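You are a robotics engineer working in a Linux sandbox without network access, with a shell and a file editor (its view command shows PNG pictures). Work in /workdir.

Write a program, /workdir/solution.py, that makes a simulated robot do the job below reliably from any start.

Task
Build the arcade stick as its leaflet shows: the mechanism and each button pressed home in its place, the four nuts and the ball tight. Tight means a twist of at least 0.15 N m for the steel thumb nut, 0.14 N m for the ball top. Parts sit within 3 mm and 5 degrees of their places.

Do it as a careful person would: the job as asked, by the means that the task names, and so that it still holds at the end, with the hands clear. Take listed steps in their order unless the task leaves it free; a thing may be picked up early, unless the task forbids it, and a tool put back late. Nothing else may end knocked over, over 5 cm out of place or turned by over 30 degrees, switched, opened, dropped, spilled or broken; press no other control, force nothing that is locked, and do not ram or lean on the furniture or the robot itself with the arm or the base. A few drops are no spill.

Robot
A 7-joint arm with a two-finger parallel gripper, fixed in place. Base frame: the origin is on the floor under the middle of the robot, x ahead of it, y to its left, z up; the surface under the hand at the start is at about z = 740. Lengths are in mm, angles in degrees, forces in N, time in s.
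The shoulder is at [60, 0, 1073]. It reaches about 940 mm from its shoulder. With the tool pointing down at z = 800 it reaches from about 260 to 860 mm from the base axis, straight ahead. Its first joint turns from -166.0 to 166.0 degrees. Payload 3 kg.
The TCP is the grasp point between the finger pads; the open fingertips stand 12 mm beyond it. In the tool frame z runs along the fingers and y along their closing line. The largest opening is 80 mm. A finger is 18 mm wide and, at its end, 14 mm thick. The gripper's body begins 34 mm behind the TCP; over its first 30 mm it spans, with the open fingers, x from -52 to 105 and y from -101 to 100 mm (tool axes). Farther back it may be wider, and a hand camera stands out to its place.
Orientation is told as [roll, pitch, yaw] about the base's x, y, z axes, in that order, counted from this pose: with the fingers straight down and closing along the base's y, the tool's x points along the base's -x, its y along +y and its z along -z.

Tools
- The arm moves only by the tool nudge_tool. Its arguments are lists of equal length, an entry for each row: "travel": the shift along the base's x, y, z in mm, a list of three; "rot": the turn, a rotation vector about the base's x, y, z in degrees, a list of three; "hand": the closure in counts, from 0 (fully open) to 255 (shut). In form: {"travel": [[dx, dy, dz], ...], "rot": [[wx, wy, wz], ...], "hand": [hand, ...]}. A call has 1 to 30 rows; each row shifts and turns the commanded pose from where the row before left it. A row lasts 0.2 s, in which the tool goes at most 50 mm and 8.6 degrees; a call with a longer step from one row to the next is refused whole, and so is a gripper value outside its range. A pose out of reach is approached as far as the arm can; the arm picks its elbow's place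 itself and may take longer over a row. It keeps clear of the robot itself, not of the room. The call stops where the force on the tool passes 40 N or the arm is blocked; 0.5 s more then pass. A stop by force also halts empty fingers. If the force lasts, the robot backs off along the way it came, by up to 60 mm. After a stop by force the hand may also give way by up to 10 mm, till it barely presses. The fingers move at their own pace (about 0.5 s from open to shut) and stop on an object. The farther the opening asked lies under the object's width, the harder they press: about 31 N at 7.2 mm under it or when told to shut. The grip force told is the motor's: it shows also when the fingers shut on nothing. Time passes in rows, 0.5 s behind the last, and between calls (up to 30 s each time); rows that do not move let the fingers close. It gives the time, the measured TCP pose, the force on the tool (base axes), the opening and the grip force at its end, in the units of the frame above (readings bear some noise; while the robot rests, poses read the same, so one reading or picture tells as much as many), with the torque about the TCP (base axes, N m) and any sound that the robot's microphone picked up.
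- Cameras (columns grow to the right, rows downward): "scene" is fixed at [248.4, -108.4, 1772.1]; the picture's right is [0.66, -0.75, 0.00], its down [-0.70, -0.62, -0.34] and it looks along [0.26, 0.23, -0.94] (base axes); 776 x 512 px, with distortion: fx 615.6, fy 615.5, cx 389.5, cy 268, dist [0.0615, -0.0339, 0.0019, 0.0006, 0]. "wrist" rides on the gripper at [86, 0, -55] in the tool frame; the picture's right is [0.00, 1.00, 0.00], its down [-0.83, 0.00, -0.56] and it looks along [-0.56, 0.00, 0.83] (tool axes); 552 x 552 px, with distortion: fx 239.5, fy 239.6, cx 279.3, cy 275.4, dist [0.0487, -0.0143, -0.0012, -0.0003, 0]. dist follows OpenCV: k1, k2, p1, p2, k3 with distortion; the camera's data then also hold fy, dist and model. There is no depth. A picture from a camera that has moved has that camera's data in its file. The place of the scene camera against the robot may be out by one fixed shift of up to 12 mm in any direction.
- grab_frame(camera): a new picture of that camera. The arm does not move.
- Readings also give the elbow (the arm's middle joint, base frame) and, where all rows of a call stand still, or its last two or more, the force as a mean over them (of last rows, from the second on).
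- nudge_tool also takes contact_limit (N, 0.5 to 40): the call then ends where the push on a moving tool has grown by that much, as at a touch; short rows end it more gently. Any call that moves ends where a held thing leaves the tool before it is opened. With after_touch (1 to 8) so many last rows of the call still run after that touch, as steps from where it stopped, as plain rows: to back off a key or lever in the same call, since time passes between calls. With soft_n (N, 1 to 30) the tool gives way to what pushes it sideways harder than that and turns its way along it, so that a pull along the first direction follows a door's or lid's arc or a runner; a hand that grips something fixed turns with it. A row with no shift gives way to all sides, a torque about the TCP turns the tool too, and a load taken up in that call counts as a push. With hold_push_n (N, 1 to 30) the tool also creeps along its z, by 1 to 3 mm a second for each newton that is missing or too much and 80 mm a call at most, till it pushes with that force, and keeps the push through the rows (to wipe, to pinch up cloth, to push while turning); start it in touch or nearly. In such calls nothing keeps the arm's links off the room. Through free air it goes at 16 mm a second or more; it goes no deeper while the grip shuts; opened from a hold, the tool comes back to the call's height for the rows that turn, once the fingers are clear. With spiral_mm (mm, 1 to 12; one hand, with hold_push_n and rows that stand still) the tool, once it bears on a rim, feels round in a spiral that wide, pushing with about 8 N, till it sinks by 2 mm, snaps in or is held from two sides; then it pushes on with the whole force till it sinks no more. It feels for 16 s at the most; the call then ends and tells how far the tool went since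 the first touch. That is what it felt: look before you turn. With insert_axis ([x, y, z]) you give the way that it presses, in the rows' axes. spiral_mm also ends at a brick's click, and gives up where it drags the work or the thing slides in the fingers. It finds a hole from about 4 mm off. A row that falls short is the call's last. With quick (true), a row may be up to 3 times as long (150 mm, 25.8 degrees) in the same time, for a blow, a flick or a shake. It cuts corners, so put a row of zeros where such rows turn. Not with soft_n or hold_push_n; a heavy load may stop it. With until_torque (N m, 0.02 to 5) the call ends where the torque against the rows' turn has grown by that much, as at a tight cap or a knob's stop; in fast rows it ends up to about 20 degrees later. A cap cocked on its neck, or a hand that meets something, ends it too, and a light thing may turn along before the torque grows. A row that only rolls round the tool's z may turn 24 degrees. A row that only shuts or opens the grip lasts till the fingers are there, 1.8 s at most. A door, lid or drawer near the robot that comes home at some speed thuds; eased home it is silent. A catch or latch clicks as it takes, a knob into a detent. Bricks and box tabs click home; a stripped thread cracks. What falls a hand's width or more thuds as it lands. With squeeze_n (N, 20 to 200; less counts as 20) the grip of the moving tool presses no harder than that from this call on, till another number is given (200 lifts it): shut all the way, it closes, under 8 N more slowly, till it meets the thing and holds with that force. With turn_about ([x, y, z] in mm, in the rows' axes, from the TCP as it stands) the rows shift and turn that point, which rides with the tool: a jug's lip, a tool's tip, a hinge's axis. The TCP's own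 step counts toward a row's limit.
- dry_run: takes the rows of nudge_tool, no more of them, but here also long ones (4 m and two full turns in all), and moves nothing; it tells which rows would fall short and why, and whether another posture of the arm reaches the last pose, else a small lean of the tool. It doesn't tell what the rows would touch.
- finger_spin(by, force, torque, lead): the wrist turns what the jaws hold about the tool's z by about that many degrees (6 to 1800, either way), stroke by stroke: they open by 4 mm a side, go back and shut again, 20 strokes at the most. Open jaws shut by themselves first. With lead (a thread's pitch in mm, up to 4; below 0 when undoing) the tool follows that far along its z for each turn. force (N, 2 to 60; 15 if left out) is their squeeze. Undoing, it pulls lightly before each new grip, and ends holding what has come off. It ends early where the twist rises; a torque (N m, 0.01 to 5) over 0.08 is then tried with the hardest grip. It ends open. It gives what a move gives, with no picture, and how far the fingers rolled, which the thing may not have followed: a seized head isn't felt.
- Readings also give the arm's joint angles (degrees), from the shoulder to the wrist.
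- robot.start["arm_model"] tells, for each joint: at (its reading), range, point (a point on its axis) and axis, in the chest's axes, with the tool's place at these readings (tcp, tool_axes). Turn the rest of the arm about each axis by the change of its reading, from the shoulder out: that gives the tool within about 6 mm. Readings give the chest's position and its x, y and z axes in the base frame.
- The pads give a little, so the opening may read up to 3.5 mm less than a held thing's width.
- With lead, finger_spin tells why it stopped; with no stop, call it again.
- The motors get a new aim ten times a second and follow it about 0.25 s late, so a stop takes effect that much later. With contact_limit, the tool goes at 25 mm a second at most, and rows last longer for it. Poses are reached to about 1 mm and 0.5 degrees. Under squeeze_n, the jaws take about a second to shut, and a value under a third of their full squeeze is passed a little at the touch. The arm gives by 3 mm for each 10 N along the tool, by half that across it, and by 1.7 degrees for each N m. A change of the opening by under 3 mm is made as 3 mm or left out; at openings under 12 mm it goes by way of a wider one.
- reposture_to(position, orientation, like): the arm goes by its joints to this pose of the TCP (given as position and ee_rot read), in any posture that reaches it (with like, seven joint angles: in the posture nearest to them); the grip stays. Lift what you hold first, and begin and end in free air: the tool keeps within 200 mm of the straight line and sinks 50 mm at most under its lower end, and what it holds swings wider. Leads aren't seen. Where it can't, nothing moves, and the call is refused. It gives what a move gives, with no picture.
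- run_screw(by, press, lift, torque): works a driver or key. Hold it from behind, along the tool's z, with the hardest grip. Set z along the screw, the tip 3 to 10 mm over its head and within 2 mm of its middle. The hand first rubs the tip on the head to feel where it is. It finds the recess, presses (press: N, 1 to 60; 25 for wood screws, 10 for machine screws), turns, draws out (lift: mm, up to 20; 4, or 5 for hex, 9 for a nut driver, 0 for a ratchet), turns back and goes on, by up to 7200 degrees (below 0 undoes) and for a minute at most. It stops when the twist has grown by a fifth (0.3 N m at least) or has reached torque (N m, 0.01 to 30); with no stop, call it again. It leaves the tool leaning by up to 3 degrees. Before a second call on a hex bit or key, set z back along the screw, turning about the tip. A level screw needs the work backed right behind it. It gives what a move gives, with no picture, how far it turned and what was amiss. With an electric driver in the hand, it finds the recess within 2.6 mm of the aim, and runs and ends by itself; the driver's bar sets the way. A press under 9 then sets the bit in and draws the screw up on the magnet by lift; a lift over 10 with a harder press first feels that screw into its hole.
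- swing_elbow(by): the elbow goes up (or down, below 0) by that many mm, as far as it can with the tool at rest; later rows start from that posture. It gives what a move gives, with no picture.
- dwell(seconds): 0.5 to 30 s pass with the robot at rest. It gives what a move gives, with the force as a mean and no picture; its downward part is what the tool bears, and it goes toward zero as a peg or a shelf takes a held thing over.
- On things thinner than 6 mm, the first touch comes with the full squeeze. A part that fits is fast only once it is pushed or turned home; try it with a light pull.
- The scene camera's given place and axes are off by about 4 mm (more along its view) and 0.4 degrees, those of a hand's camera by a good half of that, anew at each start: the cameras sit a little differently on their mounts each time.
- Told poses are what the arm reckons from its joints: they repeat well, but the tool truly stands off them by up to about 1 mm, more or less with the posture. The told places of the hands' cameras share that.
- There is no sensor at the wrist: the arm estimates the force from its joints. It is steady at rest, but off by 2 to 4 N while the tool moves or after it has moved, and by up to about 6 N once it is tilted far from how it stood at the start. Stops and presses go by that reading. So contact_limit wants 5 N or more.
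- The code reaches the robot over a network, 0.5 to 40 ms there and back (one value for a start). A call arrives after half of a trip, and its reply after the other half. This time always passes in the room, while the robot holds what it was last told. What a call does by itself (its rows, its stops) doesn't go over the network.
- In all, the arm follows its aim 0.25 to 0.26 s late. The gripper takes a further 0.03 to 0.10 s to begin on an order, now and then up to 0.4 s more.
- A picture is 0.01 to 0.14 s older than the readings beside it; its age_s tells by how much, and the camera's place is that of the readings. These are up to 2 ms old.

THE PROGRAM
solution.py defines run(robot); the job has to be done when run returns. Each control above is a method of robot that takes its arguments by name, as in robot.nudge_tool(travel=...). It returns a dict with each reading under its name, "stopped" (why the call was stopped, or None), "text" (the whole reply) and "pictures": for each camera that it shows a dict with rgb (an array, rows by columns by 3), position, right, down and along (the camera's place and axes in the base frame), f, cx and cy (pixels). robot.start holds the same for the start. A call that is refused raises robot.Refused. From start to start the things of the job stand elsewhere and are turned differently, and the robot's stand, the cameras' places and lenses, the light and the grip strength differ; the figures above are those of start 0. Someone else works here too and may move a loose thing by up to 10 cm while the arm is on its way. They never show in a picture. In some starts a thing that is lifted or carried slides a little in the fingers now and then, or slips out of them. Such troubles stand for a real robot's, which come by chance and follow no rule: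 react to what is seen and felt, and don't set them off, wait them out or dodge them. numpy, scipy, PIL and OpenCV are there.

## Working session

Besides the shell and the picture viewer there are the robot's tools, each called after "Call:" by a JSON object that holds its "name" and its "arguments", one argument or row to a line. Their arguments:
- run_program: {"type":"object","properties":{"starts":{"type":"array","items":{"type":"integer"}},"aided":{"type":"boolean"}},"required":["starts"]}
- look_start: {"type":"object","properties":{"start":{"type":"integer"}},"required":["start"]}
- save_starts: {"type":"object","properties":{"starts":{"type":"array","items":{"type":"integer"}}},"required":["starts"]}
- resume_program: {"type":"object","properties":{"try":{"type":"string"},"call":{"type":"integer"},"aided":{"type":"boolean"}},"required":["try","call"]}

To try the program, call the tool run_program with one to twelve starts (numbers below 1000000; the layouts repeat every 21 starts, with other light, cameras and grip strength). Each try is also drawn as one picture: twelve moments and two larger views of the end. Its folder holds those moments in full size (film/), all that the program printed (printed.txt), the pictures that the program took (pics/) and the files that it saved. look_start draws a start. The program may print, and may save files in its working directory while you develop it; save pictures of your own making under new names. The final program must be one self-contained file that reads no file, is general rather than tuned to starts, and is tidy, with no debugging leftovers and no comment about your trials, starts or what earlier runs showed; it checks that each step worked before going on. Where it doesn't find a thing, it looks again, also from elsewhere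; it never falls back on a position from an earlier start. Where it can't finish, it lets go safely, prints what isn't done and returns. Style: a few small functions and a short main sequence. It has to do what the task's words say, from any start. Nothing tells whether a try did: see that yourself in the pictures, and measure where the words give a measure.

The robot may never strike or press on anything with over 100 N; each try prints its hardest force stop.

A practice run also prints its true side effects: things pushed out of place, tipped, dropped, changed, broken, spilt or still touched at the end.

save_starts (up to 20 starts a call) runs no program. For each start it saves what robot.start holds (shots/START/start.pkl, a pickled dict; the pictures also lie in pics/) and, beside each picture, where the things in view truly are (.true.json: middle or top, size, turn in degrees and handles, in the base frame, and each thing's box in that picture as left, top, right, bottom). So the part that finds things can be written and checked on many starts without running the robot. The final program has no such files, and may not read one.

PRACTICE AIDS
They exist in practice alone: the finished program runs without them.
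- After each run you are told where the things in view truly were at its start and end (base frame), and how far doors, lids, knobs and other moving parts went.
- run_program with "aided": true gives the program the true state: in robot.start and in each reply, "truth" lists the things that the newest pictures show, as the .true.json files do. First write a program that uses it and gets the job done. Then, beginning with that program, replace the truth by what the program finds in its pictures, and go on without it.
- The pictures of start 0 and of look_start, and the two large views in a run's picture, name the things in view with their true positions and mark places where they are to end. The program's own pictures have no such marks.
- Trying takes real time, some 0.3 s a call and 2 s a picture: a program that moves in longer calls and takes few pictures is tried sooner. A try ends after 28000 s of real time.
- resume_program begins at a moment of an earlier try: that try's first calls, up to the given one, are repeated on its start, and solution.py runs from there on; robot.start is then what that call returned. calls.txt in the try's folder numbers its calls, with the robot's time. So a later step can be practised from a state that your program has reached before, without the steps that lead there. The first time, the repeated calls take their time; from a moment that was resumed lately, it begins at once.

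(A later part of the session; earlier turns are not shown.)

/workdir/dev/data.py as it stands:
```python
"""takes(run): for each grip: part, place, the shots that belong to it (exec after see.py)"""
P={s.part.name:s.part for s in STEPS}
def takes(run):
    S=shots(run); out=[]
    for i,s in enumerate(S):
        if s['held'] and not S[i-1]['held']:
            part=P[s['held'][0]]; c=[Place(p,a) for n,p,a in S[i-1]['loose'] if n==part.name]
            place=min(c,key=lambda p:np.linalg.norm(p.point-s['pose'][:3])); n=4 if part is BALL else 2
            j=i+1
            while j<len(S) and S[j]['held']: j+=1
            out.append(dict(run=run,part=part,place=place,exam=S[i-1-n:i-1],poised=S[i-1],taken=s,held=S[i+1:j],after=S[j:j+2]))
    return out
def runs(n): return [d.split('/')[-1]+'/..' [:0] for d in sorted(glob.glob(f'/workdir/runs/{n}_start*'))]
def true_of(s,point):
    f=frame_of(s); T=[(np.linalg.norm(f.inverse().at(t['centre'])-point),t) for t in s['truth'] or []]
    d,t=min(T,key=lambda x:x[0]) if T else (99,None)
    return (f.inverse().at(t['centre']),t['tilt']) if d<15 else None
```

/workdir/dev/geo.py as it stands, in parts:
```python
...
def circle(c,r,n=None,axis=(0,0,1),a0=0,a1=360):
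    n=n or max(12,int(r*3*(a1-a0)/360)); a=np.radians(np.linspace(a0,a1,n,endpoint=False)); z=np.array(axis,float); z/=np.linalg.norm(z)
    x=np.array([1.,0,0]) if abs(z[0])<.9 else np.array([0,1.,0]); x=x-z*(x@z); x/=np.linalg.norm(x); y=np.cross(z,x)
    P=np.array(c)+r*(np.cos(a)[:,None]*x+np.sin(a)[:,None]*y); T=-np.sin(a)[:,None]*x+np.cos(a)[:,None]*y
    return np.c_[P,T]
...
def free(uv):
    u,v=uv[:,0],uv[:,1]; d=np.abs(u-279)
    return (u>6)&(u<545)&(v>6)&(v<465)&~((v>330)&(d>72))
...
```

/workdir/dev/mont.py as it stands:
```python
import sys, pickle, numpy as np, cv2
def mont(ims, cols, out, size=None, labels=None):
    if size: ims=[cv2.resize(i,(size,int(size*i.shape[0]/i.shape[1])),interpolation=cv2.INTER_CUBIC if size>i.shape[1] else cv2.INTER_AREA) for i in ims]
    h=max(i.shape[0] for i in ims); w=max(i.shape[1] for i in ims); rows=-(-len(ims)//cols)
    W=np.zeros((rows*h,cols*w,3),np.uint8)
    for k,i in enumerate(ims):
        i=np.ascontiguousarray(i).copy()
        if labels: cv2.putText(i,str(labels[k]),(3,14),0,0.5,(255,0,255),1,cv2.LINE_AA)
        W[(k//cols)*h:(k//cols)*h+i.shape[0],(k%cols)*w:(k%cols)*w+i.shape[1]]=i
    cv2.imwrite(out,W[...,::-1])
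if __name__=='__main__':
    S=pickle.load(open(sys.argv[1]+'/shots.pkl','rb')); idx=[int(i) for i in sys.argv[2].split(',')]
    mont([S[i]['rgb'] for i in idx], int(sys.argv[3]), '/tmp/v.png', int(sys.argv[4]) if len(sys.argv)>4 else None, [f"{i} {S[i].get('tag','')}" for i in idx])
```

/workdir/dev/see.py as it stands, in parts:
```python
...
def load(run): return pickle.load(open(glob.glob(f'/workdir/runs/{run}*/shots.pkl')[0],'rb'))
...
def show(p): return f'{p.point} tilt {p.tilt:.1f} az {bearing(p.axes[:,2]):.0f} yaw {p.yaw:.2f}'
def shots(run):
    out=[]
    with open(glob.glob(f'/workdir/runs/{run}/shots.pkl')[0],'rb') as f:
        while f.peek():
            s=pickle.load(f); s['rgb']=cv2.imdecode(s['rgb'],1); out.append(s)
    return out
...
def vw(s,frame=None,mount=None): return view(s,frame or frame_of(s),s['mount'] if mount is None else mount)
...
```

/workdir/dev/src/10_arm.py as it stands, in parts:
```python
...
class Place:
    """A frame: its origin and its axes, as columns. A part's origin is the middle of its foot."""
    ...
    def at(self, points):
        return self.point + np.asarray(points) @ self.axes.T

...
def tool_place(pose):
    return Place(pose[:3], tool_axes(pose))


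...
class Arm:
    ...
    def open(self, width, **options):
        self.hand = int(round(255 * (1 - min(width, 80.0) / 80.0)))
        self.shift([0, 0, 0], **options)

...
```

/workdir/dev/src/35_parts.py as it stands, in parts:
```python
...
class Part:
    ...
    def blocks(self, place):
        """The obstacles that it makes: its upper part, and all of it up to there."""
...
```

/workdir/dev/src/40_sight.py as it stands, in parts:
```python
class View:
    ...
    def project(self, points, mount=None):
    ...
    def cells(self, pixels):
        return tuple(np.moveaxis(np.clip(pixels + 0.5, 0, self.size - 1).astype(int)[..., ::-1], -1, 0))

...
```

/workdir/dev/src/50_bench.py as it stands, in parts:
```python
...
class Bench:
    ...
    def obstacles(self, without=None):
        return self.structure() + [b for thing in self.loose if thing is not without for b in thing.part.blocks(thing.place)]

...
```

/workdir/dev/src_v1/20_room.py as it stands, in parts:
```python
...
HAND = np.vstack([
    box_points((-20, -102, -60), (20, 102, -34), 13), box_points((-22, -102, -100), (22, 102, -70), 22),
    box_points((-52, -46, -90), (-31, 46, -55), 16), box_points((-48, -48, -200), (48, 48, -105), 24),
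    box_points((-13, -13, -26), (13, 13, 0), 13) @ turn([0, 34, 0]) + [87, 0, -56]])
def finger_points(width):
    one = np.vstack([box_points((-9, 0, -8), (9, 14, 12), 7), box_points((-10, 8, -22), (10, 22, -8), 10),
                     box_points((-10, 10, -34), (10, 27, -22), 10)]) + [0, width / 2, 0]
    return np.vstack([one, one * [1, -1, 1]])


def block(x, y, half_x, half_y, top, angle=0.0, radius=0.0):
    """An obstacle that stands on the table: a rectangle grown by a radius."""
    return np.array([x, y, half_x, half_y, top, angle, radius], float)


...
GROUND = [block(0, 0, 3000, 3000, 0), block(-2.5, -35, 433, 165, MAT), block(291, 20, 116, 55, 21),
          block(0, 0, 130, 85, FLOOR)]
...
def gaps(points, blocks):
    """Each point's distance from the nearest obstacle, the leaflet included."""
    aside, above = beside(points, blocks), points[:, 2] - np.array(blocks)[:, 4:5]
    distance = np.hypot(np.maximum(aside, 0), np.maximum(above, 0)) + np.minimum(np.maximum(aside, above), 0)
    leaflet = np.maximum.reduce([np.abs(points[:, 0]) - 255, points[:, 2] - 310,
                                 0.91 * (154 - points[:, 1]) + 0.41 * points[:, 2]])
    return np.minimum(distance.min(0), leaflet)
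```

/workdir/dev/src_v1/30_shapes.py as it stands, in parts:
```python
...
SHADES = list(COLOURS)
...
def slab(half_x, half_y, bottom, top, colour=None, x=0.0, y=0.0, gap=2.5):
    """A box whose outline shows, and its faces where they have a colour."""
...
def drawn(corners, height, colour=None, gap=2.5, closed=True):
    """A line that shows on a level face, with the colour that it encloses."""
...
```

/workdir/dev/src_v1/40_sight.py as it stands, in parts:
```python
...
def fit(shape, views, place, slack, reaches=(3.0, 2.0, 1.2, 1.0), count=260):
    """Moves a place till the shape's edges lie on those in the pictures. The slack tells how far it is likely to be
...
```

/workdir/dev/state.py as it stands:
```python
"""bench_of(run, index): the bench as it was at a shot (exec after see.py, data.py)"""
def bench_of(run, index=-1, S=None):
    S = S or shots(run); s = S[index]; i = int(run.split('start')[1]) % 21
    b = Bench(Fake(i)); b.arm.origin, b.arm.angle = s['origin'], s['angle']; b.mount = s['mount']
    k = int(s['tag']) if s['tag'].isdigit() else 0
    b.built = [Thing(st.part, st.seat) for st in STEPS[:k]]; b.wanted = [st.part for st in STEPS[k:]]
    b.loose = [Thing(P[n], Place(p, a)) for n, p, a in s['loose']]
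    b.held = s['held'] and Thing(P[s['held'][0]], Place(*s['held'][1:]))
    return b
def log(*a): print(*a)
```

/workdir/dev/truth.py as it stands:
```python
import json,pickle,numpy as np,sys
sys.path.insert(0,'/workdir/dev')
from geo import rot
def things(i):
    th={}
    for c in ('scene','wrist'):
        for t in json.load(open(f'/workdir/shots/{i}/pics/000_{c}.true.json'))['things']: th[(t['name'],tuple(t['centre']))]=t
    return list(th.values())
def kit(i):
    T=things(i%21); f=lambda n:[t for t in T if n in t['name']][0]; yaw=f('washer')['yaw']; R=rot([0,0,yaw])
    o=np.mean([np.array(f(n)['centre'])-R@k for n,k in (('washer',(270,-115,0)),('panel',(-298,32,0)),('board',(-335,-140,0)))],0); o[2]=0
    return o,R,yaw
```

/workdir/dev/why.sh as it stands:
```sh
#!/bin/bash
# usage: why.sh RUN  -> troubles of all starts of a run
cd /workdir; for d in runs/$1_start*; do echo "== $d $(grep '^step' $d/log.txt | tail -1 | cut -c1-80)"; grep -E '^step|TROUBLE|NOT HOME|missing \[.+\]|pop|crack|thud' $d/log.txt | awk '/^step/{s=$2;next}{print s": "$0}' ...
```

View /tmp/v.png

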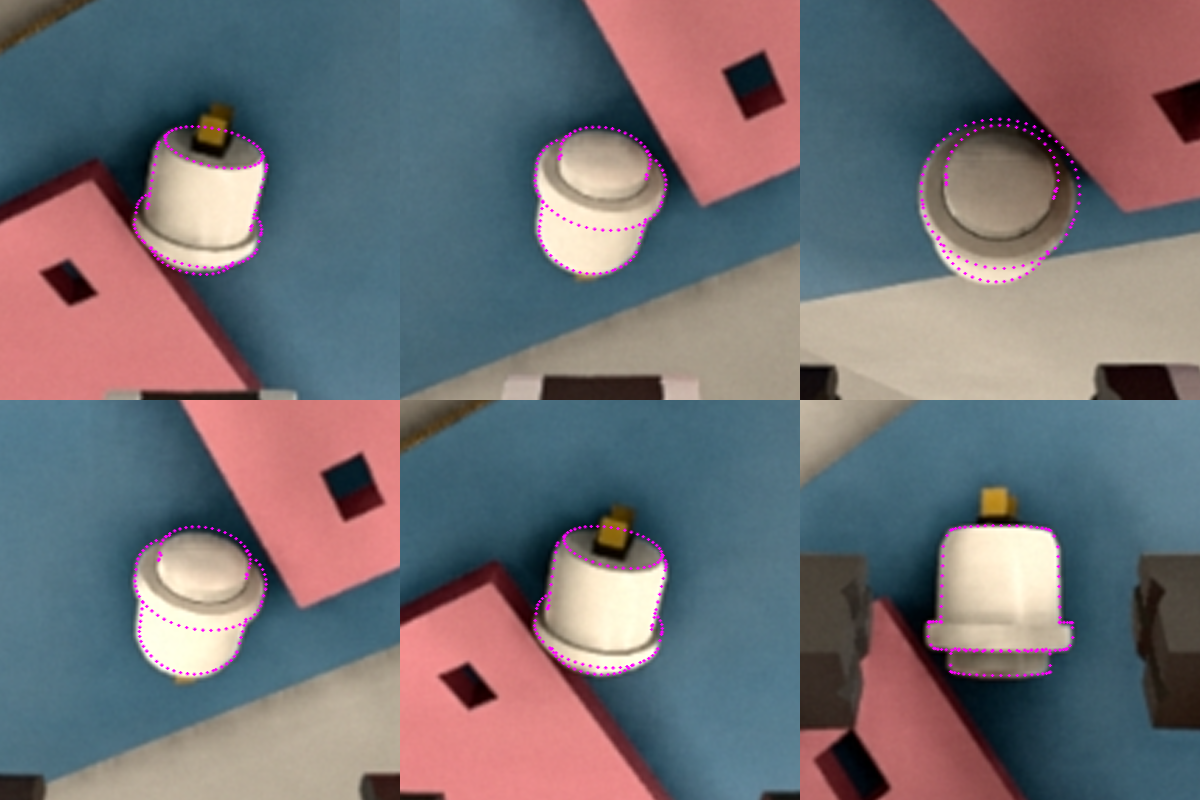

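```bash
cd /workdir && cat > /tmp/a.py <<'EOF'
exec(open('/workdir/dev/see.py').read()); exec(open('/workdir/dev/data.py').read()); exec(open('/workdir/dev/state.py').read())
import json
names=Counter()
for i in range(21):
    for f in glob.glob(f'/workdir/shots/{i}/pics/*scene*.true.json'):
        T=json.load(open(f)); T=T if isinstance(T,list) else T.get('things',T)
        names.update(t['name'] for t in T)
print(names)
FOAM=slab(116,55,10.7,21,'pink',gap=4)
for run in ('027_start12','027_start15','027_start7','027_start9'):
    S=shots(run); V=[vw(s) for s in S if s['tag']=='survey' or (s['tag'].isdigit() and int(s['tag'])>6 and 150<s['pose'][0]<450 and not s['held'])][:30]
    V=[v for v in V if v.camera.point[0]>150]
    for side,line in (('front',[(-105,-55),(105,-55)]),('back',[(-105,55),(105,55)]),('left',[(-116,-45),(-116,45)]),('right',[(116,-45),(116,45)])):
        sh=drawn(line,21,closed=False,gap=4)
        pl,m,_=fit(sh,V,Place([291,20,0]),(4,4,4,0,0,0),(4,3,2,1.2)); print(run,side,len(V),pl.point,round(m,2))
S=shots('027_start12'); ims=[]
for i in (163,164,168):
    v=vw(S[i]); im=cv2.resize(v.rgb,None,fx=1,fy=1); e=FOAM.edges[:,:3]+[291,20,0]
    for p in v.project(e): cv2.circle(im,tuple(np.int32(p)),1,(255,255,0),-1)
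    ims.append(im[:400])
cv2.imwrite('/tmp/v.png',np.hstack(ims)[...,::-1])
EOF
python3 /tmp/a.py; grep -n "stopped in row 11" runs/027_start12/calls.log | tail -7 | cut -c1-220 | head -3
```

```text
Counter({'arcade button': 126, 'steel thumb nut': 84, 'encoder board': 21, 'control panel': 21, 'shaft sleeve': 21, 'dust washer': 21, 'joystick mechanism': 21, 'ball top': 21})
424:520 1823.1 nudge 12 {'contact_limit': 6} [  5.9 -29.7  90.1] [-0.3, 0.0, 90.0] w 0.0 F [-0.4 -0.6 -0.1] M [-0.15, 0.12, -0.03] stopped in row 11: the force on the tool changed by as much as was asked; the commanded p
549:675 2054.9 nudge 12 {'contact_limit': 6} [82.4 13.8 90. ] [-0.2, -0.1, 90.0] w 0.0 F [ 0.5 -0.2 -0.4] M [-0.02, 0.24, -0.02] stopped in row 11: the force on the tool changed by as much as was asked; the commanded po
659:826 2315.7 nudge 11 {'contact_limit': 8} [394.7 -42.1  40.8] [-8.5, -23.8, -78.2] w 40.0 F [ 1.8 -0.3 -1.2] M [-0.11, 0.15, -0.12] stopped in row 11: the force on the tool changed by as much as was asked; the commandTraceback (most recent call last):
  File "/tmp/a.py", line 15, in <module>
    pl,m,_=fit(sh,V,Place([291,20,0]),(4,4,4,0,0,0),(4,3,2,1.2)); print(run,side,len(V),pl.point,round(m,2))
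           ~~~^^^^^^^^^^^^^^^^^^^^^^^^^^^^^^^^^^^^^^^^^^^^^^^^^^
  File "/workdir/dev/src/40_sight.py", line 143, in fit
    colours = sum(colour_match(shape, view, place, np.zeros((1, 3)), 300) for view in views)[:, 0]
              ~~~^^^^^^^^^^^^^^^^^^^^^^^^^^^^^^^^^^^^^^^^^^^^^^^^^^^^^^^^^^^^^^^^^^^^^^^^^^^
  File "/workdir/dev/src/40_sight.py", line 143, in <genexpr>
    colours = sum(colour_match(shape, view, place, np.zeros((1, 3)), 300) for view in views)[:, 0]
                  ~~~~~~~~~~~~^^^^^^^^^^^^^^^^^^^^^^^^^^^^^^^^^^^^^^^^^^^
  File "/workdir/dev/src/40_sight.py", line 79, in colour_match
    faces = shape.faces_from(view.eye(place), count)
  File "/workdir/dev/src/30_shapes.py", line 47, in faces_from
    faces = self.faces[np.searchsorted(share, stations([0], share[-1:], share[-1] / count + 1e-9)[:, 0])]
                                                                        ~~~~~^^^^
IndexError: index -1 is out of bounds for axis 0 with size 0
```

View /tmp/v.png

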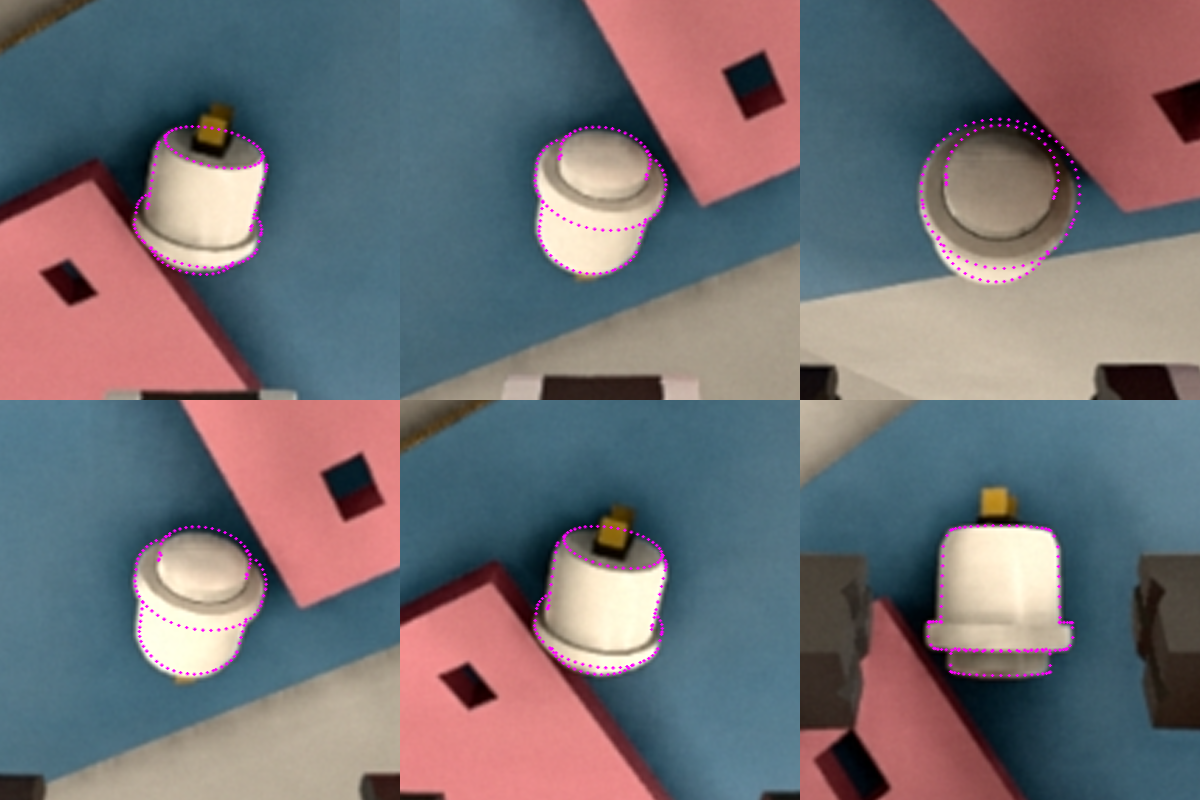

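```bash
cd /workdir && sed -i "s/sh=drawn(line,21,closed=False,gap=4)/sh=drawn(line,21,closed=False,gap=4)+patch(0,0,50,30,21,'pink',20)/" /tmp/a.py && python3 /tmp/a.py | tail -16
```

```text
027_start12 front 26 [291.    24.5   -0.59] 0.6
027_start12 back 26 [291.    22.81   3.62] 0.59
027_start12 left 26 [291.3   20.     0.85] 0.87
027_start12 right 26 [295.24  20.     0.28] 0.84
027_start15 front 26 [291.    22.08   1.42] 0.52
027_start15 back 26 [291.    26.01   1.29] 0.72
027_start15 left 26 [291.07  20.     0.93] 0.92
027_start15 right 26 [294.71  20.     0.67] 0.83
027_start7 front 24 [291.    23.25  -1.72] 0.62
027_start7 back 24 [291.    25.48   0.64] 0.86
027_start7 left 24 [290.13  20.     0.62] 0.96
027_start7 right 24 [293.94  20.     0.64] 0.89
027_start9 front 2 [291.    24.77   0.84] 0.89
027_start9 back 2 [291.    23.18   1.64] 0.93
027_start9 left 2 [289.82  20.     0.67] 0.95
027_start9 right 2 [294.5   20.     0.09] 0.86
```

```bash
cd /workdir && cat > /tmp/a.py <<'EOF'
exec(open('/workdir/dev/see.py').read()); exec(open('/workdir/dev/data.py').read()); exec(open('/workdir/dev/state.py').read())
from scipy.optimize import minimize
for run in ('027_start12','027_start15','027_start7'):
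    S=shots(run); V=[vw(s) for s in S if s['tag']=='survey' or (s['tag'].isdigit() and int(s['tag'])>11 and 150<s['pose'][0]<450 and not s['held'])][:20]
    V=[v for v in V if v.camera.point[0]>150]
    # volume carve: pink share over views on planes
    for z in (19,21,23,25,27,29,31):
        x,y=np.meshgrid(np.arange(160,430,0.5),np.arange(-50,100,0.5)); p=np.stack([x,y,0*x+z],-1)
        n=0;t=0
        for v in V:
            c=v.cells(v.project(p)); f=v.free[c]*1.0; n=n+f; t=t+f*(v.shades[(*c,SHADES.index('pink'))]>0.5)
        m=t/np.maximum(n,1); 
        px=np.median(m[60:240],axis=0); py=np.median(m[:,60:480],axis=1)
        ex=lambda a,g,th:(g[np.argmax(a>th)],g[len(a)-1-np.argmax(a[::-1]>th)])
        print(run,z,'X',ex(px,x[0],.2),ex(px,x[0],.7),'Y',ex(py,y[:,0],.2),ex(py,y[:,0],.7))
S=shots('027_start12'); ims=[]
FOAM=slab(116,55,10.7,21,'pink',gap=4)
for i in (163,164,168):
    v=vw(S[i]); im=v.rgb.copy(); e=FOAM.edges[:,:3]+[291,20,0]
    for p in v.project(e): cv2.circle(im,tuple(np.int32(p)),1,(255,255,0),-1)
    ims.append(im[:400])
cv2.imwrite('/tmp/v.png',np.hstack(ims)[...,::-1])
EOF
python3 /tmp/a.py | sed 's/np.float64//g'
```

```text
027_start12 19 X ((170.5), (412.5)) ((173.5), (411.0)) Y ((-28.5), (82.5)) ((-27.0), (81.0))
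027_start12 21 X ((174.5), (412.0)) ((175.5), (411.0)) Y ((-28.5), (81.5)) ((-26.5), (80.5))
027_start12 23 X ((176.5), (412.0)) ((179.0), (410.5)) Y ((-28.5), (81.5)) ((-25.5), (79.0))
027_start12 25 X ((178.5), (413.0)) ((182.5), (409.5)) Y ((-28.5), (81.5)) ((-24.5), (77.5))
027_start12 27 X ((180.5), (413.5)) ((186.0), (408.5)) Y ((-28.5), (81.5)) ((-24.0), (76.5))
027_start12 29 X ((182.0), (414.5)) ((189.0), (407.5)) Y ((-28.5), (81.5)) ((-23.0), (75.5))
027_start12 31 X ((184.0), (415.0)) ((191.5), (406.5)) Y ((-28.5), (81.5)) ((-22.0), (74.5))
027_start15 19 X ((168.5), (412.0)) ((170.5), (409.5)) Y ((-28.0), (84.0)) ((-26.0), (81.0))
027_start15 21 X ((173.5), (411.0)) ((175.0), (410.0)) Y ((-28.5), (81.5)) ((-26.0), (80.5))
027_start15 23 X ((177.5), (411.5)) ((179.0), (408.5)) Y ((-29.0), (80.0)) ((-26.0), (78.5))
027_start15 25 X ((182.0), (412.0)) ((183.5), (406.5)) Y ((-29.5), (78.5)) ((-26.0), (76.5))
027_start15 27 X ((183.5), (413.0)) ((188.0), (404.5)) Y ((-30.5), (76.5)) ((-25.5), (74.5))
027_start15 29 X ((184.0), (414.0)) ((192.5), (376.0)) Y ((-31.0), (75.5)) ((-25.5), (72.0))
027_start15 31 X ((185.5), (414.5)) ((197.0), (375.5)) Y ((-31.5), (74.0)) ((-25.5), (69.5))
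027_start7 19 X ((168.5), (412.5)) ((171.0), (409.0)) Y ((-30.5), (84.0)) ((-28.5), (80.0))
027_start7 21 X ((173.0), (411.0)) ((174.0), (409.5)) Y ((-32.0), (81.0)) ((-28.0), (80.0))
027_start7 23 X ((176.0), (410.5)) ((177.0), (408.5)) Y ((-33.5), (80.0)) ((-27.0), (77.5))
027_start7 25 X ((178.0), (411.0)) ((181.0), (406.0)) Y ((-34.5), (79.0)) ((-26.5), (74.0))
027_start7 27 X ((180.0), (412.0)) ((185.0), (377.5)) Y ((-36.0), (78.5)) ((-25.5), (69.0))
027_start7 29 X ((182.0), (412.5)) ((189.0), (377.0)) Y ((-37.0), (78.0)) ((-25.0), (64.0))
027_start7 31 X ((184.0), (413.5)) ((193.0), (375.0)) Y ((-39.5), (77.0)) ((-24.0), (55.5))
```

View /tmp/v.png

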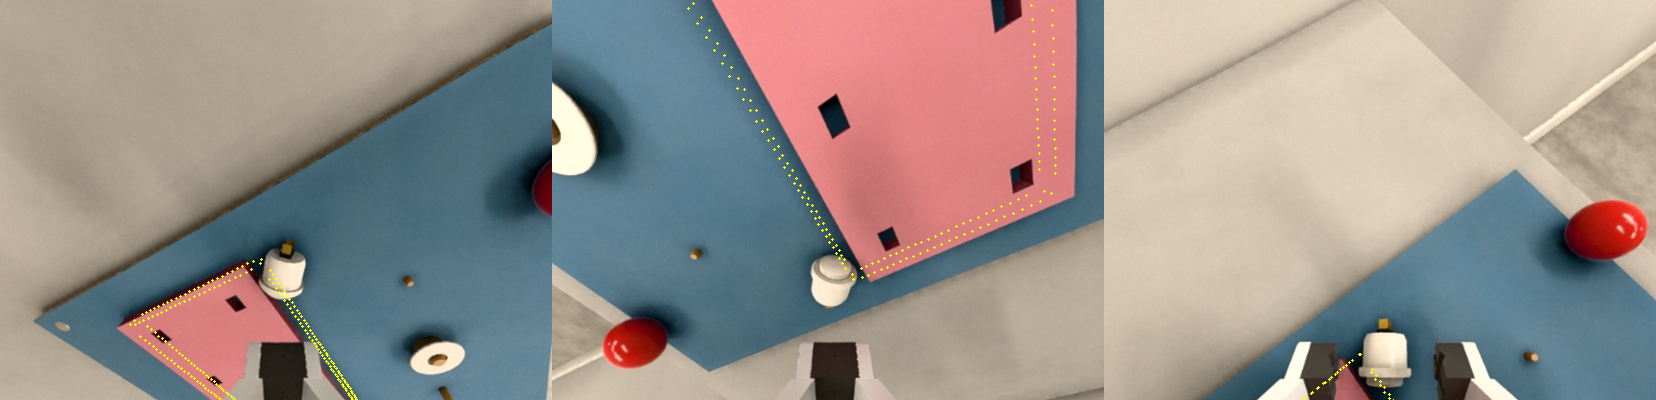

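```bash
cd /workdir && cat > /tmp/a.py <<'EOF'
exec(open('/workdir/dev/see.py').read()); exec(open('/workdir/dev/data.py').read()); exec(open('/workdir/dev/state.py').read())
b=bench_of('027_start12'); F=[block(293,27,118,54,21)]
for t in b.loose: print(t.part.name,show(t.place))
th=[t for t in b.loose if 'white b' in t.part.name][0]
for pose in ([394.7,-42.1,40.8,-7.8,-24.,-36.5],[394.7,-44.1,35.1,-0.1,47.9,142.5]):
    T=tool_place(np.array(pose)); f=T.at(finger_points(40)); h=T.at(HAND)
    for nm,B in (('foam',F),('obst',b.obstacles(th)),('self',th.part.blocks(th.place)),('ground',GROUND[:2])):
        g=gaps(f,B); k=gaps(h,B); print(nm,round(g.min(),1),f[g.argmin()],round(k.min(),1),h[k.argmin()],HAND[k.argmin()])
EOF
python3 /tmp/a.py; grep -B3 -A2 "^826 " runs/027_start12/calls.log | cut -c1-200
```

```text
dust washer [ 271.71 -112.7    23.37] tilt 0.2 az 91 yaw -0.00
shaft sleeve [ -79.36 -192.45   10.56] tilt 0.9 az 95 yaw -0.59
ball top [ 377.25 -191.45   10.34] tilt 0.0 az 121 yaw -0.25
white button [413.99 -58.1   23.67] tilt 84.0 az 143 yaw 142.02
foam 0.7 [410.87 -14.63  21.7 ] 22.7 [315.01  33.69  43.74] [ 97.78  13.   -48.73]
obst 51.3 [370.8  -68.79  30.93] 56.3 [ 310.64 -101.74   77.36] [  20. -102.  -34.]
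self 3.7 [391.17 -64.34  42.31] 30.6 [385.93 -15.34  65.81] [ 10.    12.75 -34.  ]
ground 11.0 [410.87 -14.63  21.7 ] 33.0 [315.01  33.69  43.74] [ 97.78  13.   -48.73]
foam 2.4 [413.43 -24.41  20.42] 12.3 [316.   -22.36  33.34] [-52.    30.67 -55.  ]
obst 46.6 [359.11 -69.72  32.97] 22.0 [ 301.95 -101.51   42.88] [-20. 102. -34.]
self 4.6 [391.19 -66.6   29.25] 22.2 [366.9  -38.89  57.87] [  0.    12.75 -34.  ]
ground 9.6 [376.29 -72.8   20.32] 22.6 [306.67 -34.53  33.31] [-52.  46. -55.]
822 2311.4 nudge 7  [393.5 -42.4  67.9] [-8.8, -23.3, -77.6] w 40.0 F [ 0.8 -0.2  0.7] M [-0.07, 0.16, -0.07] 
823 2312.1 nudge 1  [394.7 -43.4  68.1] [-8.9, -23.8, -78.0] w 40.0 F [ 1.3 -0.1  1.7] M [0.02, 0.18, -0.08] 
824 2312.8 nudge 1  [394.  -42.4  68.1] [-8.8, -23.8, -78.0] w 40.0 F [1.6 0.4 1. ] M [-0.02, 0.19, -0.1] 
826 2315.7 nudge 11 {'contact_limit': 8} [394.7 -42.1  40.8] [-8.5, -23.8, -78.2] w 40.0 F [ 1.8 -0.3 -1.2] M [-0.11, 0.15, -0.12] stopped in row 11: the force on the tool changed by as much as was as
827 2316.6 nudge 1 {'squeeze_n': 200} [394.  -42.9  41.2] [-8.5, -23.8, -77.8] w 45.8 F [ 1.5 -0.1 -0.4] M [-0.11, 0.2, -0.16] 
828 2318.6 nudge 7 {'contact_limit': 15} [393.8 -42.2  65.7] [-8.5, -23.8, -77.7] w 46.1 F [ 0.  -0.8  0.2] M [0.03, -0.01, -0.1] 
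```

```bash
cd /workdir; dev/why.sh 027 110 8 | grep -A8 -E "start(7|8|10|14|18) " | head -40; awk '/^step 3/{p=1} /^step 7/{p=0} p' runs/027_start14/log.txt | grep -vE "examine|take|poised" | cut -c1-170 | head -70
```

```text
== runs/027_start10 step 17 ball top call 866 t 2212.3 wall 21:24:31 cpu 76
5:   TROUBLE the thumb nut did not go into its seat [116.   70.2  90.1   0.   -0.5 135.2] stopped in row 4: th
5:   TROUBLE the thumb nut is no longer there [  60.2 -139.6   46.3    0.    -0.2   90.1]  32.5
17:    ~ nudge_tool ['heard: pop']
17:    ~ finger_spin ['heard: pop']
17:    spin 120 [-70.5  -4.4 115.3] heard: pop | fingers rolled: 1.0 | strokes: 1 | stopped: it has come off i
17:   TROUBLE the ball top did not stay on its thread [-69.9  -4.2 115.3  -0.1   0.1  23.2]  46.9
== runs/027_start12 step 14 white button call 813 t 2295.5 wall 21:26:00 cpu 105
0:   TROUBLE a move was stopped: stopped in row 6: the held thing left the tool; the commanded pose is now the
--
== runs/027_start14 step 17 ball top call 860 t 2390.7 wall 21:26:56 cpu 63
4:   TROUBLE the thumb nut has slid in the fingers [115.4 -70.6  99.6   0.2  -0.  134.6]  19.3
5:   TROUBLE the thumb nut did not get tight [116.8  70.3  84.    0.1  -0.3  24. ]  33.0
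17:    ~ finger_spin ['heard: pop']
17:    spin 120 [-69.6  -3.9 115.6] heard: pop | fingers rolled: 1.0 | strokes: 2 | stopped: it has come off i
17:   TROUBLE the ball top did not stay on its thread [-69.6  -4.  115.6  -0.2  -0.2 137.1]  47.0
== runs/027_start15 step 13 white button call 604 t 1825.9 wall 21:19:51 cpu 53
13:   TROUBLE there is no way to take the white button [377.8 -49.2  90.5   0.   -0.2 163.6]  0.0
== runs/027_start17 step 4 thumb nut call 286 t 732.5 wall 21:01:07 cpu 136
--
== runs/027_start18 step 17 ball top call 766 t 2222.6 wall 21:25:48 cpu 56
17:    ~ finger_spin ['heard: pop']
17:    spin 1800 [-69.2  -4.3 117.5] heard: pop | fingers rolled: 446.0 | strokes: 4 | stopped: it has come of
== runs/027_start2 step 0 joystick mechanism call 34 t 51.1 wall 20:49:14 cpu 32
0:   TROUBLE there is no way to take the joystick mechanism [-151.4 -170.6  122.4    0.     0.   218.9]  80.0
== runs/027_start7 step 17 ball top call 765 t 1895.3 wall 21:20:39 cpu 61
17:    ~ finger_spin ['heard: pop']
17:    spin 120 [-69.7  -4.  114.8] heard: pop | fingers rolled: 1.0 | strokes: 2 | stopped: it has come off i
17:   TROUBLE the ball top did not stay on its thread [-69.7  -4.  114.7   0.   -0.2  21.7]  47.0
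== runs/027_start8 step 17 ball top call 750 t 1807.7 wall 21:16:52 cpu 58
17:    ~ nudge_tool ['heard: pop']
== runs/027_start9 step 0 joystick mechanism call 33 t 53.0 wall 20:49:13 cpu 32
0:   TROUBLE there is no way to take the joystick mechanism [-221.5 -133.5  122.7    0.     0.2  213.9]  80.0
step 3 thumb nut call 151 t 269.5 wall 20:51:24 cpu 38
  follow 0.89 [ 0.6 -0.4 -0.4] 0.0
   held 0.94  0.95 [-0.3 -0.5 -0.5] [ 0.  -0.6  0. ] w 19.3 true [-0.5 -0.5 -0.3] T0/0
   lowered 5.3 [ 0.3 -0.2] [2.5, 3.5, 0.6] True
   spin 1800 [-115.7  -71.2   82.1] fingers rolled: 1090.0 | strokes: 7
   spin 1800 [-115.4  -71.3   81.6] fingers rolled: 966.0 | strokes: 8 | stopped: the twist at the wrist rose to the torque asked for
   spin 400 [-115.4  -71.5   84.8] fingers rolled: 214.0 | strokes: 7 | stopped: the twist at the wrist rose to the torque asked for
   spin 120 [-116.   -71.3   82. ] fingers rolled: 120.0 | strokes: 2
  at seat 0.99 [ 0.4 -0.3  0.2] 1.2 -0.0
step 4 thumb nut call 207 t 523.6 wall 20:56:56 cpu 40
  follow 0.89 [ 0.   1.  -0.8] 0.0
   held 0.51 SLID 0.97 [-2.8 -0.3 -0.4] [ 0.2 -2.6  0. ] w 19.3 true [ 0.1 -0.  -1.2] T0/0
  TROUBLE the thumb nut has slid in the fingers [115.4 -70.6  99.6   0.2  -0.  134.6]  19.3
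   set down 0 [  99.7 -142.    25.7    0.     2.2   90. ]
   held 0.96  0.96 [ 0.4  0.2 -0.4] [-0.1 -0.  -0. ] w 19.3 true [ 3.   1.2 -0.8] T2/0
   touch -0.8
  follow 0.9 [ 0.2 -0.1 -0.7] 0.0
   held 0.96  0.96 [-0.9  0.  -0.8] [-0.1 -0.8 -0. ] w 19.3 true [ 0.3  0.8 -0.7] T1/1
   lowered 4.8 [-0.3 -0.4] [1.1, 2.0, 1.7] True
   spin 1800 [116.9 -71.3  81.6] fingers rolled: 1080.0 | strokes: 7
   spin 1800 [116.  -71.4  82.5] fingers rolled: 966.0 | strokes: 9 | stopped: the twist at the wrist rose to the torque asked for
   spin 400 [116.1 -72.1  85.3] fingers rolled: 400.0 | strokes: 6
   spin 1800 [115.5 -71.7  85.1] fingers rolled: 104.0 | strokes: 4 | stopped: the twist at the wrist rose to the torque asked for
   spin 400 [115.8 -72.4  84.8] fingers rolled: 318.0 | strokes: 6 | stopped: the twist at the wrist rose to the torque asked for
   spin 120 [115.1 -72.6  81.9] fingers rolled: 120.0 | strokes: 2
  at seat 0.97 [-0.1 -0.9 -0.1] 0.7 -0.0
step 5 thumb nut call 297 t 895.2 wall 21:04:06 cpu 42
  follow 0.94 [-0.2 -1.  -0.9] 0.0
   set down 0 [  40.  -139.9   26.9    0.   -24.   105. ]
   held 0.42 SLID 0.66 [6.2 1.  1.5] [ -0.3 -20.4   0.2] w 19.3 true [ 0.3  0.3 -0.1] T1/1
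   set down 0 [  41.  -132.    28.5    0.    -3.6   90. ]
   held 0.68  0.71 [0.2 0.  0.3] [-0.1  4.   0. ] w 19.3 true [-3.8 -0.5 -2.4] T20/0
   touch -0.4
   held 0.94  0.94 [-0.1 -0.1 -0.7] [ 0.4 -0.1  0. ] w 19.3 true [ 0.1  0.5 -0.1] T0/0
   lowered 5.1 [-0.1  0.2] [1.2, 2.9, 0.7] True
   spin 1800 [116.3  71.   81.7] fingers rolled: 1240.0 | strokes: 8
   spin 1800 [116.1  70.9  83. ] fingers rolled: 853.0 | strokes: 8 | stopped: the twist at the wrist rose to the torque asked for
   spin 400 [116.7  71.1  83.8] fingers rolled: 400.0 | strokes: 6
   spin 1800 [115.5  71.3  84. ] fingers rolled: 411.0 | strokes: 8
   spin 1800 [115.7  70.6  84.5] fingers rolled: 231.0 | strokes: 7 | stopped: the twist at the wrist rose to the torque asked for
   spin 400 [115.7  70.6  85. ] fingers rolled: 400.0 | strokes: 6
   spin 1800 [116.8  70.6  84.7] fingers rolled: 420.0 | strokes: 8
   spin 1800 [116.7  70.7  83.8] fingers rolled: 295.0 | strokes: 6 | stopped: the twist at the wrist rose to the torque asked for
   spin 400 [116.9  70.3  84. ] fingers rolled: 400.0 | strokes: 5
  TROUBLE the thumb nut did not get tight [116.8  70.3  84.    0.1  -0.3  24. ]  33.0
  at seat 0.99 [ 0.4 -0.8 -0.2] 0.7 -0.0
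   spin 1800 [117.   70.1  84.7] fingers rolled: 295.0 | strokes: 7 | stopped: the twist at the wrist rose to the torque asked for
   spin 400 [117.6  69.7  85.5] fingers rolled: 84.0 | strokes: 5 | stopped: the twist at the wrist rose to the torque asked for
   spin 120 [116.6  70.   81.9] fingers rolled: 120.0 | strokes: 2
  at seat 0.98 [ 0.7 -0.6 -0.3] 1.3 0.0
step 6 thumb nut call 431 t 1603.4 wall 21:16:58 cpu 45
  follow 0.92 [ 0.2  0.2 -0.5] 0.0
   set down 0 [ -19.9 -139.8   26.6    0.   -23.9   75. ]
   held 0.47 SLID 0.73 [-4.7  0.1 11.1] [  0.2 -18.6  -0.2] w 19.1 true [-0.7  0.9 -0.5] T1/1
   set down 0 [ -19.9 -143.9   36.9    0.    -5.3   90. ]
   held 0.72  0.73 [ 0.1 -0.9 -0.8] [ 0.3 -2.3 -0.1] w 19.1 true [  5.4   0.5 -11.6] T19/0
   touch -9.2
   held 0.95  0.95 [-0.3 -0.2 -0.9] [-0.2 -0.2  0. ] w 19.1 true [-0.3  0.2 -0.6] T0/0
   lowered 5.3 [ 0.  -0.3] [-0.5, 0.9, 0.5] True
   spin 1800 [-116.    70.6   81.9] fingers rolled: 1230.0 | strokes: 8
   spin 1800 [-115.8   70.3   83.8] fingers rolled: 824.0 | strokes: 7 | stopped: the twist at the wrist rose to the torque asked for
   spin 400 [-115.9   70.    84.6] fingers rolled: 177.0 | strokes: 3 | stopped: the twist at the wrist rose to the torque asked for
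   spin 120 [-115.7   70.5   81.9] fingers rolled: 120.0 | strokes: 2
  at seat 0.99 [-0.  -0.6 -0. ] 0.4 0.0
```

```bash
cd /workdir && ls runs/027_start14 runs/027_start14/film | head -30; cat runs/027_start14/printed.txt | head; awk '/^step 17/{p=1} p' runs/027_start14/log.txt | cut -c1-190;  awk '/^step 17/{p=1} p' runs/027_start8/log.txt | cut -c1-190
```

```text
runs/027_start14:
calls.log
calls.txt
film
film.png
log.txt
pics
printed.txt
shots.pkl
solution.py

runs/027_start14/film:
00_0s.png
01_30s.png
02_110s.png
03_160s.png
04_229s.png
05_501s.png
06_800s.png
07_1402s.png
08_1665s.png
09_1952s.png
10_2405s.png
11_2750s.png
Trouble with the thumb nut: the thumb nut has slid in the fingers.
Trouble with the thumb nut: the thumb nut did not get tight.
Trouble with the ball top: the ball top did not stay on its thread.
step 17 ball top call 860 t 2390.7 wall 21:26:56 cpu 63
  examine ball top 0.98 4 [ 365.2 -177.7   11.2] T0.2 az18 yaw0.5 [1.5 4.3 2.1]
   ball votes 3.2
  take ball top [ 365.2 -177.7   10.7] T0.0 az0 yaw0.0 [ 365.2 -177.7   29.2    0.     0.   105. ]
   poised 0.93 1
   held 0.95  0.96 [ 0.2 -0.2 -0.9] [ 0.  -0.4  0.1] w 32.8 true [-0.4  0.   0.2] T0/0
   lowered 4.9 [-0.3  0.6] [1.8, 1.3, 1.7] False
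   spin 1800 [-69.5  -3.7 116.1] fingers rolled: 1060.0 | strokes: 7
   spin 1800 [-68.7  -4.3 115.7] fingers rolled: 364.0 | strokes: 5 | stopped: the twist at the wrist rose to the torque asked for
   spin 400 [-70.5  -3.6 118.5] fingers rolled: 2.0 | strokes: 2 | stopped: the twist at the wrist rose to the torque asked for
   spin 120 [-69.3  -4.1 115.6] fingers rolled: 10.0 | strokes: 2 | stopped: it has come off its thread and is still held
   spin 1800 [-70.1  -3.8 119.6] fingers rolled: 0.0 | strokes: 2 | stopped: the twist at the wrist rose to the torque asked for
   spin 400 [-69.2  -4.2 117.3] fingers rolled: 0.0 | strokes: 2 | stopped: the twist at the wrist rose to the torque asked for
   spin 120 [-69.7  -3.7 115.5] fingers rolled: 1.0 | strokes: 2 | stopped: it has come off its thread and is still held
   spin 1800 [-69.8  -3.6 117.7] fingers rolled: 0.0 | strokes: 2 | stopped: the twist at the wrist rose to the torque asked for
   spin 400 [-69.8  -3.7 117.3] fingers rolled: 2.0 | strokes: 2 | stopped: the twist at the wrist rose to the torque asked for
   ~ finger_spin ['heard: pop']
   spin 120 [-69.6  -3.9 115.6] heard: pop | fingers rolled: 1.0 | strokes: 2 | stopped: it has come off its thread and is still held
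  TROUBLE the ball top did not stay on its thread [-69.6  -4.  115.6  -0.2  -0.2 137.1]  47.0
   push [-70.5  -3.8 141.5] [-4.8, -5.6, 23.6] 
   push [-70.5  -3.8 141.5] [-5.5, -6.1, 30.5] 
  at seat 0.93 [0.2 0.8 1.7] 0.2 -0.0
   spin 1800 [-69.4  -3.5 117.7] fingers rolled: 2.0 | strokes: 2 | stopped: the twist at the wrist rose to the torque asked for
   spin 400 [-69.3  -3.5 117.2] fingers rolled: 2.0 | strokes: 2 | stopped: the twist at the wrist rose to the torque asked for
   spin 120 [-69.1  -3.2 114.5] fingers rolled: 3.0 | strokes: 2 | stopped: the twist at the wrist rose to the torque asked for
  at seat 0.94 [0.8 0.7 2.2] 0.1 -0.1
DONE 972 2747.5 None
step 17 ball top call 750 t 1807.7 wall 21:16:52 cpu 58
  examine ball top 0.97 4 [ 357.6 -170.2   10.8] T0.1 az53 yaw-0.1 [0.2 1.6 1. ]
   ball votes 1.2
  take ball top [ 357.6 -170.2   10.7] T0.0 az0 yaw0.0 [ 357.6 -170.2   29.2    0.     0.   120. ]
   poised 0.91 1
   held 0.92  0.93 [-0.4  0.7 -1.2] [-0.  -0.8 -0. ] w 32.8 true [-0.9  1.  -1.2] T0/0
   ~ nudge_tool ['heard: pop']
   lowered 4.0 [0.7 0.1] [-0.8, 0.4, 2.8] True
   ~ nudge_tool ['heard: snap']
   spin 1800 [-70.5  -3.7 116.2] fingers rolled: 1060.0 | strokes: 7
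   spin 1800 [-69.9  -3.9 118.6] fingers rolled: 364.0 | strokes: 5 | stopped: the twist at the wrist rose to the torque asked for
   spin 400 [-70.   -3.7 118.4] fingers rolled: 1.0 | strokes: 2 | stopped: the twist at the wrist rose to the torque asked for
   spin 120 [-69.7  -3.8 115.1] fingers rolled: 11.0 | strokes: 2 | stopped: the twist at the wrist rose to the torque asked for
  at seat 0.92 [ 0.4 -0.1  2.1] 0.1 0.1
DONE 808 2008.0 snap
```

```bash
cd /workdir && for s in 7 8 10 14 18 12 15; do echo "start $s: $(grep -m1 'kit' runs/027_start$s/log.txt | cut -c1-20)"; grep "finge" runs/027_start$s/calls.log | awk '{print}' | grep "'by': 120" | sed -e 's/finge 0 {.*}//' | cut -c1-150; done | head -50; python3 - <<'EOF'
import pickle
s=pickle.load(open('/workdir/shots/14/start.pkl','rb')); print([k for k in s])
EOF
```

```text
start 7: kit [399.6 498.4 740
217 630.2  [-115.5  -71.8   82. ] [0.0, -0.1, -16.9] w 31.0 F [-0.3 -0.3  0.7] M [-0.01, -0.01, 0.02] 
294 900.3  [115.1 -71.5  82.3] [0.1, 0.1, -42.2] w 31.0 F [1.7 0.8 1.4] M [0.05, 0.12, 0.18] 
349 1141.4  [116.8  70.8  82.3] [0.1, -0.2, -28.7] w 30.7 F [-0.6  0.8  1.1] M [-0.08, -0.03, 0.04] 
408 1362.1  [-116.4   70.9   81.8] [0.0, 0.2, -53.6] w 30.0 F [0.  1.3 1.4] M [-0.17, 0.08, -0.04] 
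814 2077.5  [-70.3  -4.  115.1] [0.2, 0.1, -14.7] w 32.4 F [0.4 1.2 0.9] M [-0.1, 0.06, 0.17] it has come off its thread and is still held
830 2142.5  [-69.7  -4.  114.8] [0.0, -0.2, -23.3] w 33.1 F [1.  1.  0.1] M [0.01, -0.06, 0.18] it has come off its thread and is still held
859 2213.2  [-71.2  -4.  115.4] [-0.1, -0.1, -123.4] w 51.4 F [1.1 1.8 0.2] M [-0.06, 0.06, 0.14] the twist at the wrist rose to the torque asked for
start 8: kit [329.1 568.9 740
193 509.4  [-115.3  -71.2   82. ] [-0.2, -0.1, -27.9] w 29.9 F [-0.3 -1.3  0.5] M [0.22, -0.18, 0.23] 
262 793.0  [115.8 -70.6  82.6] [-0.1, -0.2, 47.3] w 30.4 F [ 0.4 -0.2  1.8] M [0.18, 0.2, 0.09] the twist at the wrist rose to the torque asked for
319 1025.9  [116.1  70.6  81.6] [-0.2, 0.2, -61.7] w 30.1 F [-1.2  0.1  0.2] M [0.04, -0.08, 0.17] 
373 1254.9  [-116.2   71.1   82.5] [0.0, -0.1, 50.6] w 29.9 F [-2.3  0.2 -1. ] M [0.02, 0.0, 0.17] the twist at the wrist rose to the torque asked for
801 1997.0  [-69.7  -3.8 115.1] [0.0, 0.1, 100.7] w 50.4 F [-1.6 -0.9  0.6] M [0.19, -0.22, 0.11] the twist at the wrist rose to the torque asked for
start 10: kit [685.5 119.9 740
215 530.7  [-117.2  -73.2   82.5] [0.0, -0.2, -77.2] w 30.8 F [ 0.7  1.1 -2.1] M [0.0, 0.14, 0.07] 
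285 881.1  [116.1 -71.4  82.1] [0.0, 0.2, -42.7] w 30.6 F [-0.9  3.5 -0.3] M [-0.08, 0.39, 0.03] 
441 1395.2  [116.4  71.   82.4] [0.0, 0.0, -68.9] w 29.9 F [-0.1  1.7 -1.1] M [0.0, 0.06, 0.05] 
499 1654.5  [-116.6   70.5   82. ] [0.0, -0.2, -56.2] w 30.8 F [ 2.1  1.9 -1.6] M [0.22, 0.1, 0.01] 
996 2552.1  [-70.1  -4.2 114.8] [0.2, 0.0, -61.7] w 32.3 F [-0.   1.9 -2.3] M [0.17, 0.08, 0.0] it has come off its thread and is still held
1004 2592.5  [-70.3  -4.  114.9] [0.2, 0.1, -64.3] w 32.6 F [-1.2  2.3 -2.3] M [0.06, 0.17, 0.19] it has come off its thread and is still held
1016 2626.8  [-70.5  -4.4 115.3] [-0.1, 0.1, -67.0] w 32.9 F [-2.3  2.7 -3.3] M [0.19, 0.24, 0.12] it has come off its thread and is still held
1040 2693.5  [-69.9  -3.2 115.6] [0.3, 0.1, 133.7] w 50.0 F [ 0.9  2.  -2.9] M [0.28, 0.1, 0.05] the twist at the wrist rose to the torque asked for
start 14: kit [399.2 569.4 740
200 512.1  [-116.   -71.3   82. ] [0.1, 0.3, 103.1] w 30.9 F [-2.   4.1 -0.2] M [-0.52, 0.12, 0.01] 
290 885.2  [115.1 -72.6  81.9] [0.0, 0.0, 13.1] w 30.7 F [-3.4  2.8 -0.7] M [-0.51, 0.0, 0.0] 
425 1594.0  [116.6  70.   81.9] [0.0, 0.0, -14.8] w 30.0 F [-0.1  1.9 -1.5] M [-0.21, 0.1, -0.03] 
505 1863.1  [-115.7   70.5   81.9] [0.0, -0.1, -28.0] w 30.9 F [-1.1  4.   0.9] M [-0.39, 0.17, -0.01] 
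906 2579.7  [-69.3  -4.1 115.6] [0.2, 0.1, 102.1] w 32.5 F [-0.5  4.2 -0.4] M [-0.34, 0.08, 0.06] it has come off its thread and is still held
921 2623.7  [-69.7  -3.7 115.5] [0.1, 0.2, 99.5] w 32.8 F [-1.   3.9 -1.1] M [-0.34, 0.18, 0.02] it has come off its thread and is still held
933 2665.9  [-69.6  -3.9 115.6] [-0.2, -0.2, 91.5] w 33.2 F [-1.2  3.3 -0.8] M [-0.3, 0.18, 0.01] it has come off its thread and is still held
965 2736.2  [-69.1  -3.2 114.5] [0.2, -0.3, 179.4] w 50.2 F [ 0.5  2.5 -3. ] M [-0.19, 0.17, 0.05] the twist at the wrist rose to the torque asked for
start 18: kit [364.  604.8 740
198 511.6  [-116.2  -72.    81.5] [0.1, 0.0, 103.1] w 30.8 F [-0.9  2.  -0.7] M [-0.17, 0.02, -0.18] 
270 1051.0  [116.6 -72.3  82.3] [0.0, 0.0, -36.9] w 30.7 F [-1.   1.7 -0.5] M [-0.39, -0.07, -0.15] 
345 1448.1  [116.1  70.5  81.7] [-0.2, -0.1, 110.5] w 30.0 F [-0.2  2.2 -0.4] M [-0.22, 0.01, -0.23] 
403 1679.0  [-115.8   70.8   82.2] [0.2, 0.1, -6.0] w 31.0 F [-2.   2.7  0.9] M [-0.32, 0.0, -0.13] 
818 2417.9  [-69.2  -4.1 115.3] [-0.1, -0.1, 102.7] w 51.0 F [ 0.3  1.3 -0.6] M [-0.1, 0.05, -0.19] the twist at the wrist rose to the torque asked fo
start 12: kit [399.7 499.4 740
239 706.8  [-116.1  -73.3   81.7] [-0.3, 0.0, 64.8] w 31.0 F [-1.3 -1.2  0.7] M [-0.03, -0.09, -0.19] 
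333 1071.1  [115.  -72.1  82.1] [0.3, -0.1, 26.7] w 30.1 F [ 0.9 -2.6 -0.5] M [0.13, -0.03, -0.13] 
413 1446.3  [117.7  70.3  82.4] [0.1, -0.1, -40.1] w 30.7 F [-0.6 -1.3  0.9] M [-0.12, -0.09, -0.07] 
482 1765.8  [-116.7   70.7   81.9] [0.1, 0.1, -13.1] w 30.7 F [ 1.6 -0.9  0.2] M [0.13, 0.12, -0.08] 
start 15: kit [584.9 220.  740
212 531.5  [-115.5  -72.7   82.1] [0.0, 0.0, -44.1] w 30.8 F [ 0.5  0.1 -0.7] M [0.19, 0.12, 0.06] 
288 1006.0  [118.  -73.3  82.2] [0.2, 0.2, -92.8] w 30.0 F [ 0.7 -0.4  0.3] M [0.21, 0.0, 0.21] 
340 1271.0  [116.4  70.6  81.5] [0.0, -0.2, 52.2] w 30.0 F [-0.4  1.   1.6] M [0.19, 0.25, 0.16] the twist at the wrist rose to the torque asked for
394 1517.7  [-115.2   70.6   81.8] [0.0, -0.1, -82.7] w 30.8 F [-1.   0.5  0.9] M [0.07, 0.06, 0.11] 
['stopped', 'text', 't', 'position', 'ee_rot', 'contact_force', 'moment', 'width', 'finger_force', 'joint angles', 'elbow', 'chest position', 'chest axes', 'pictures', 'arm_model']
```

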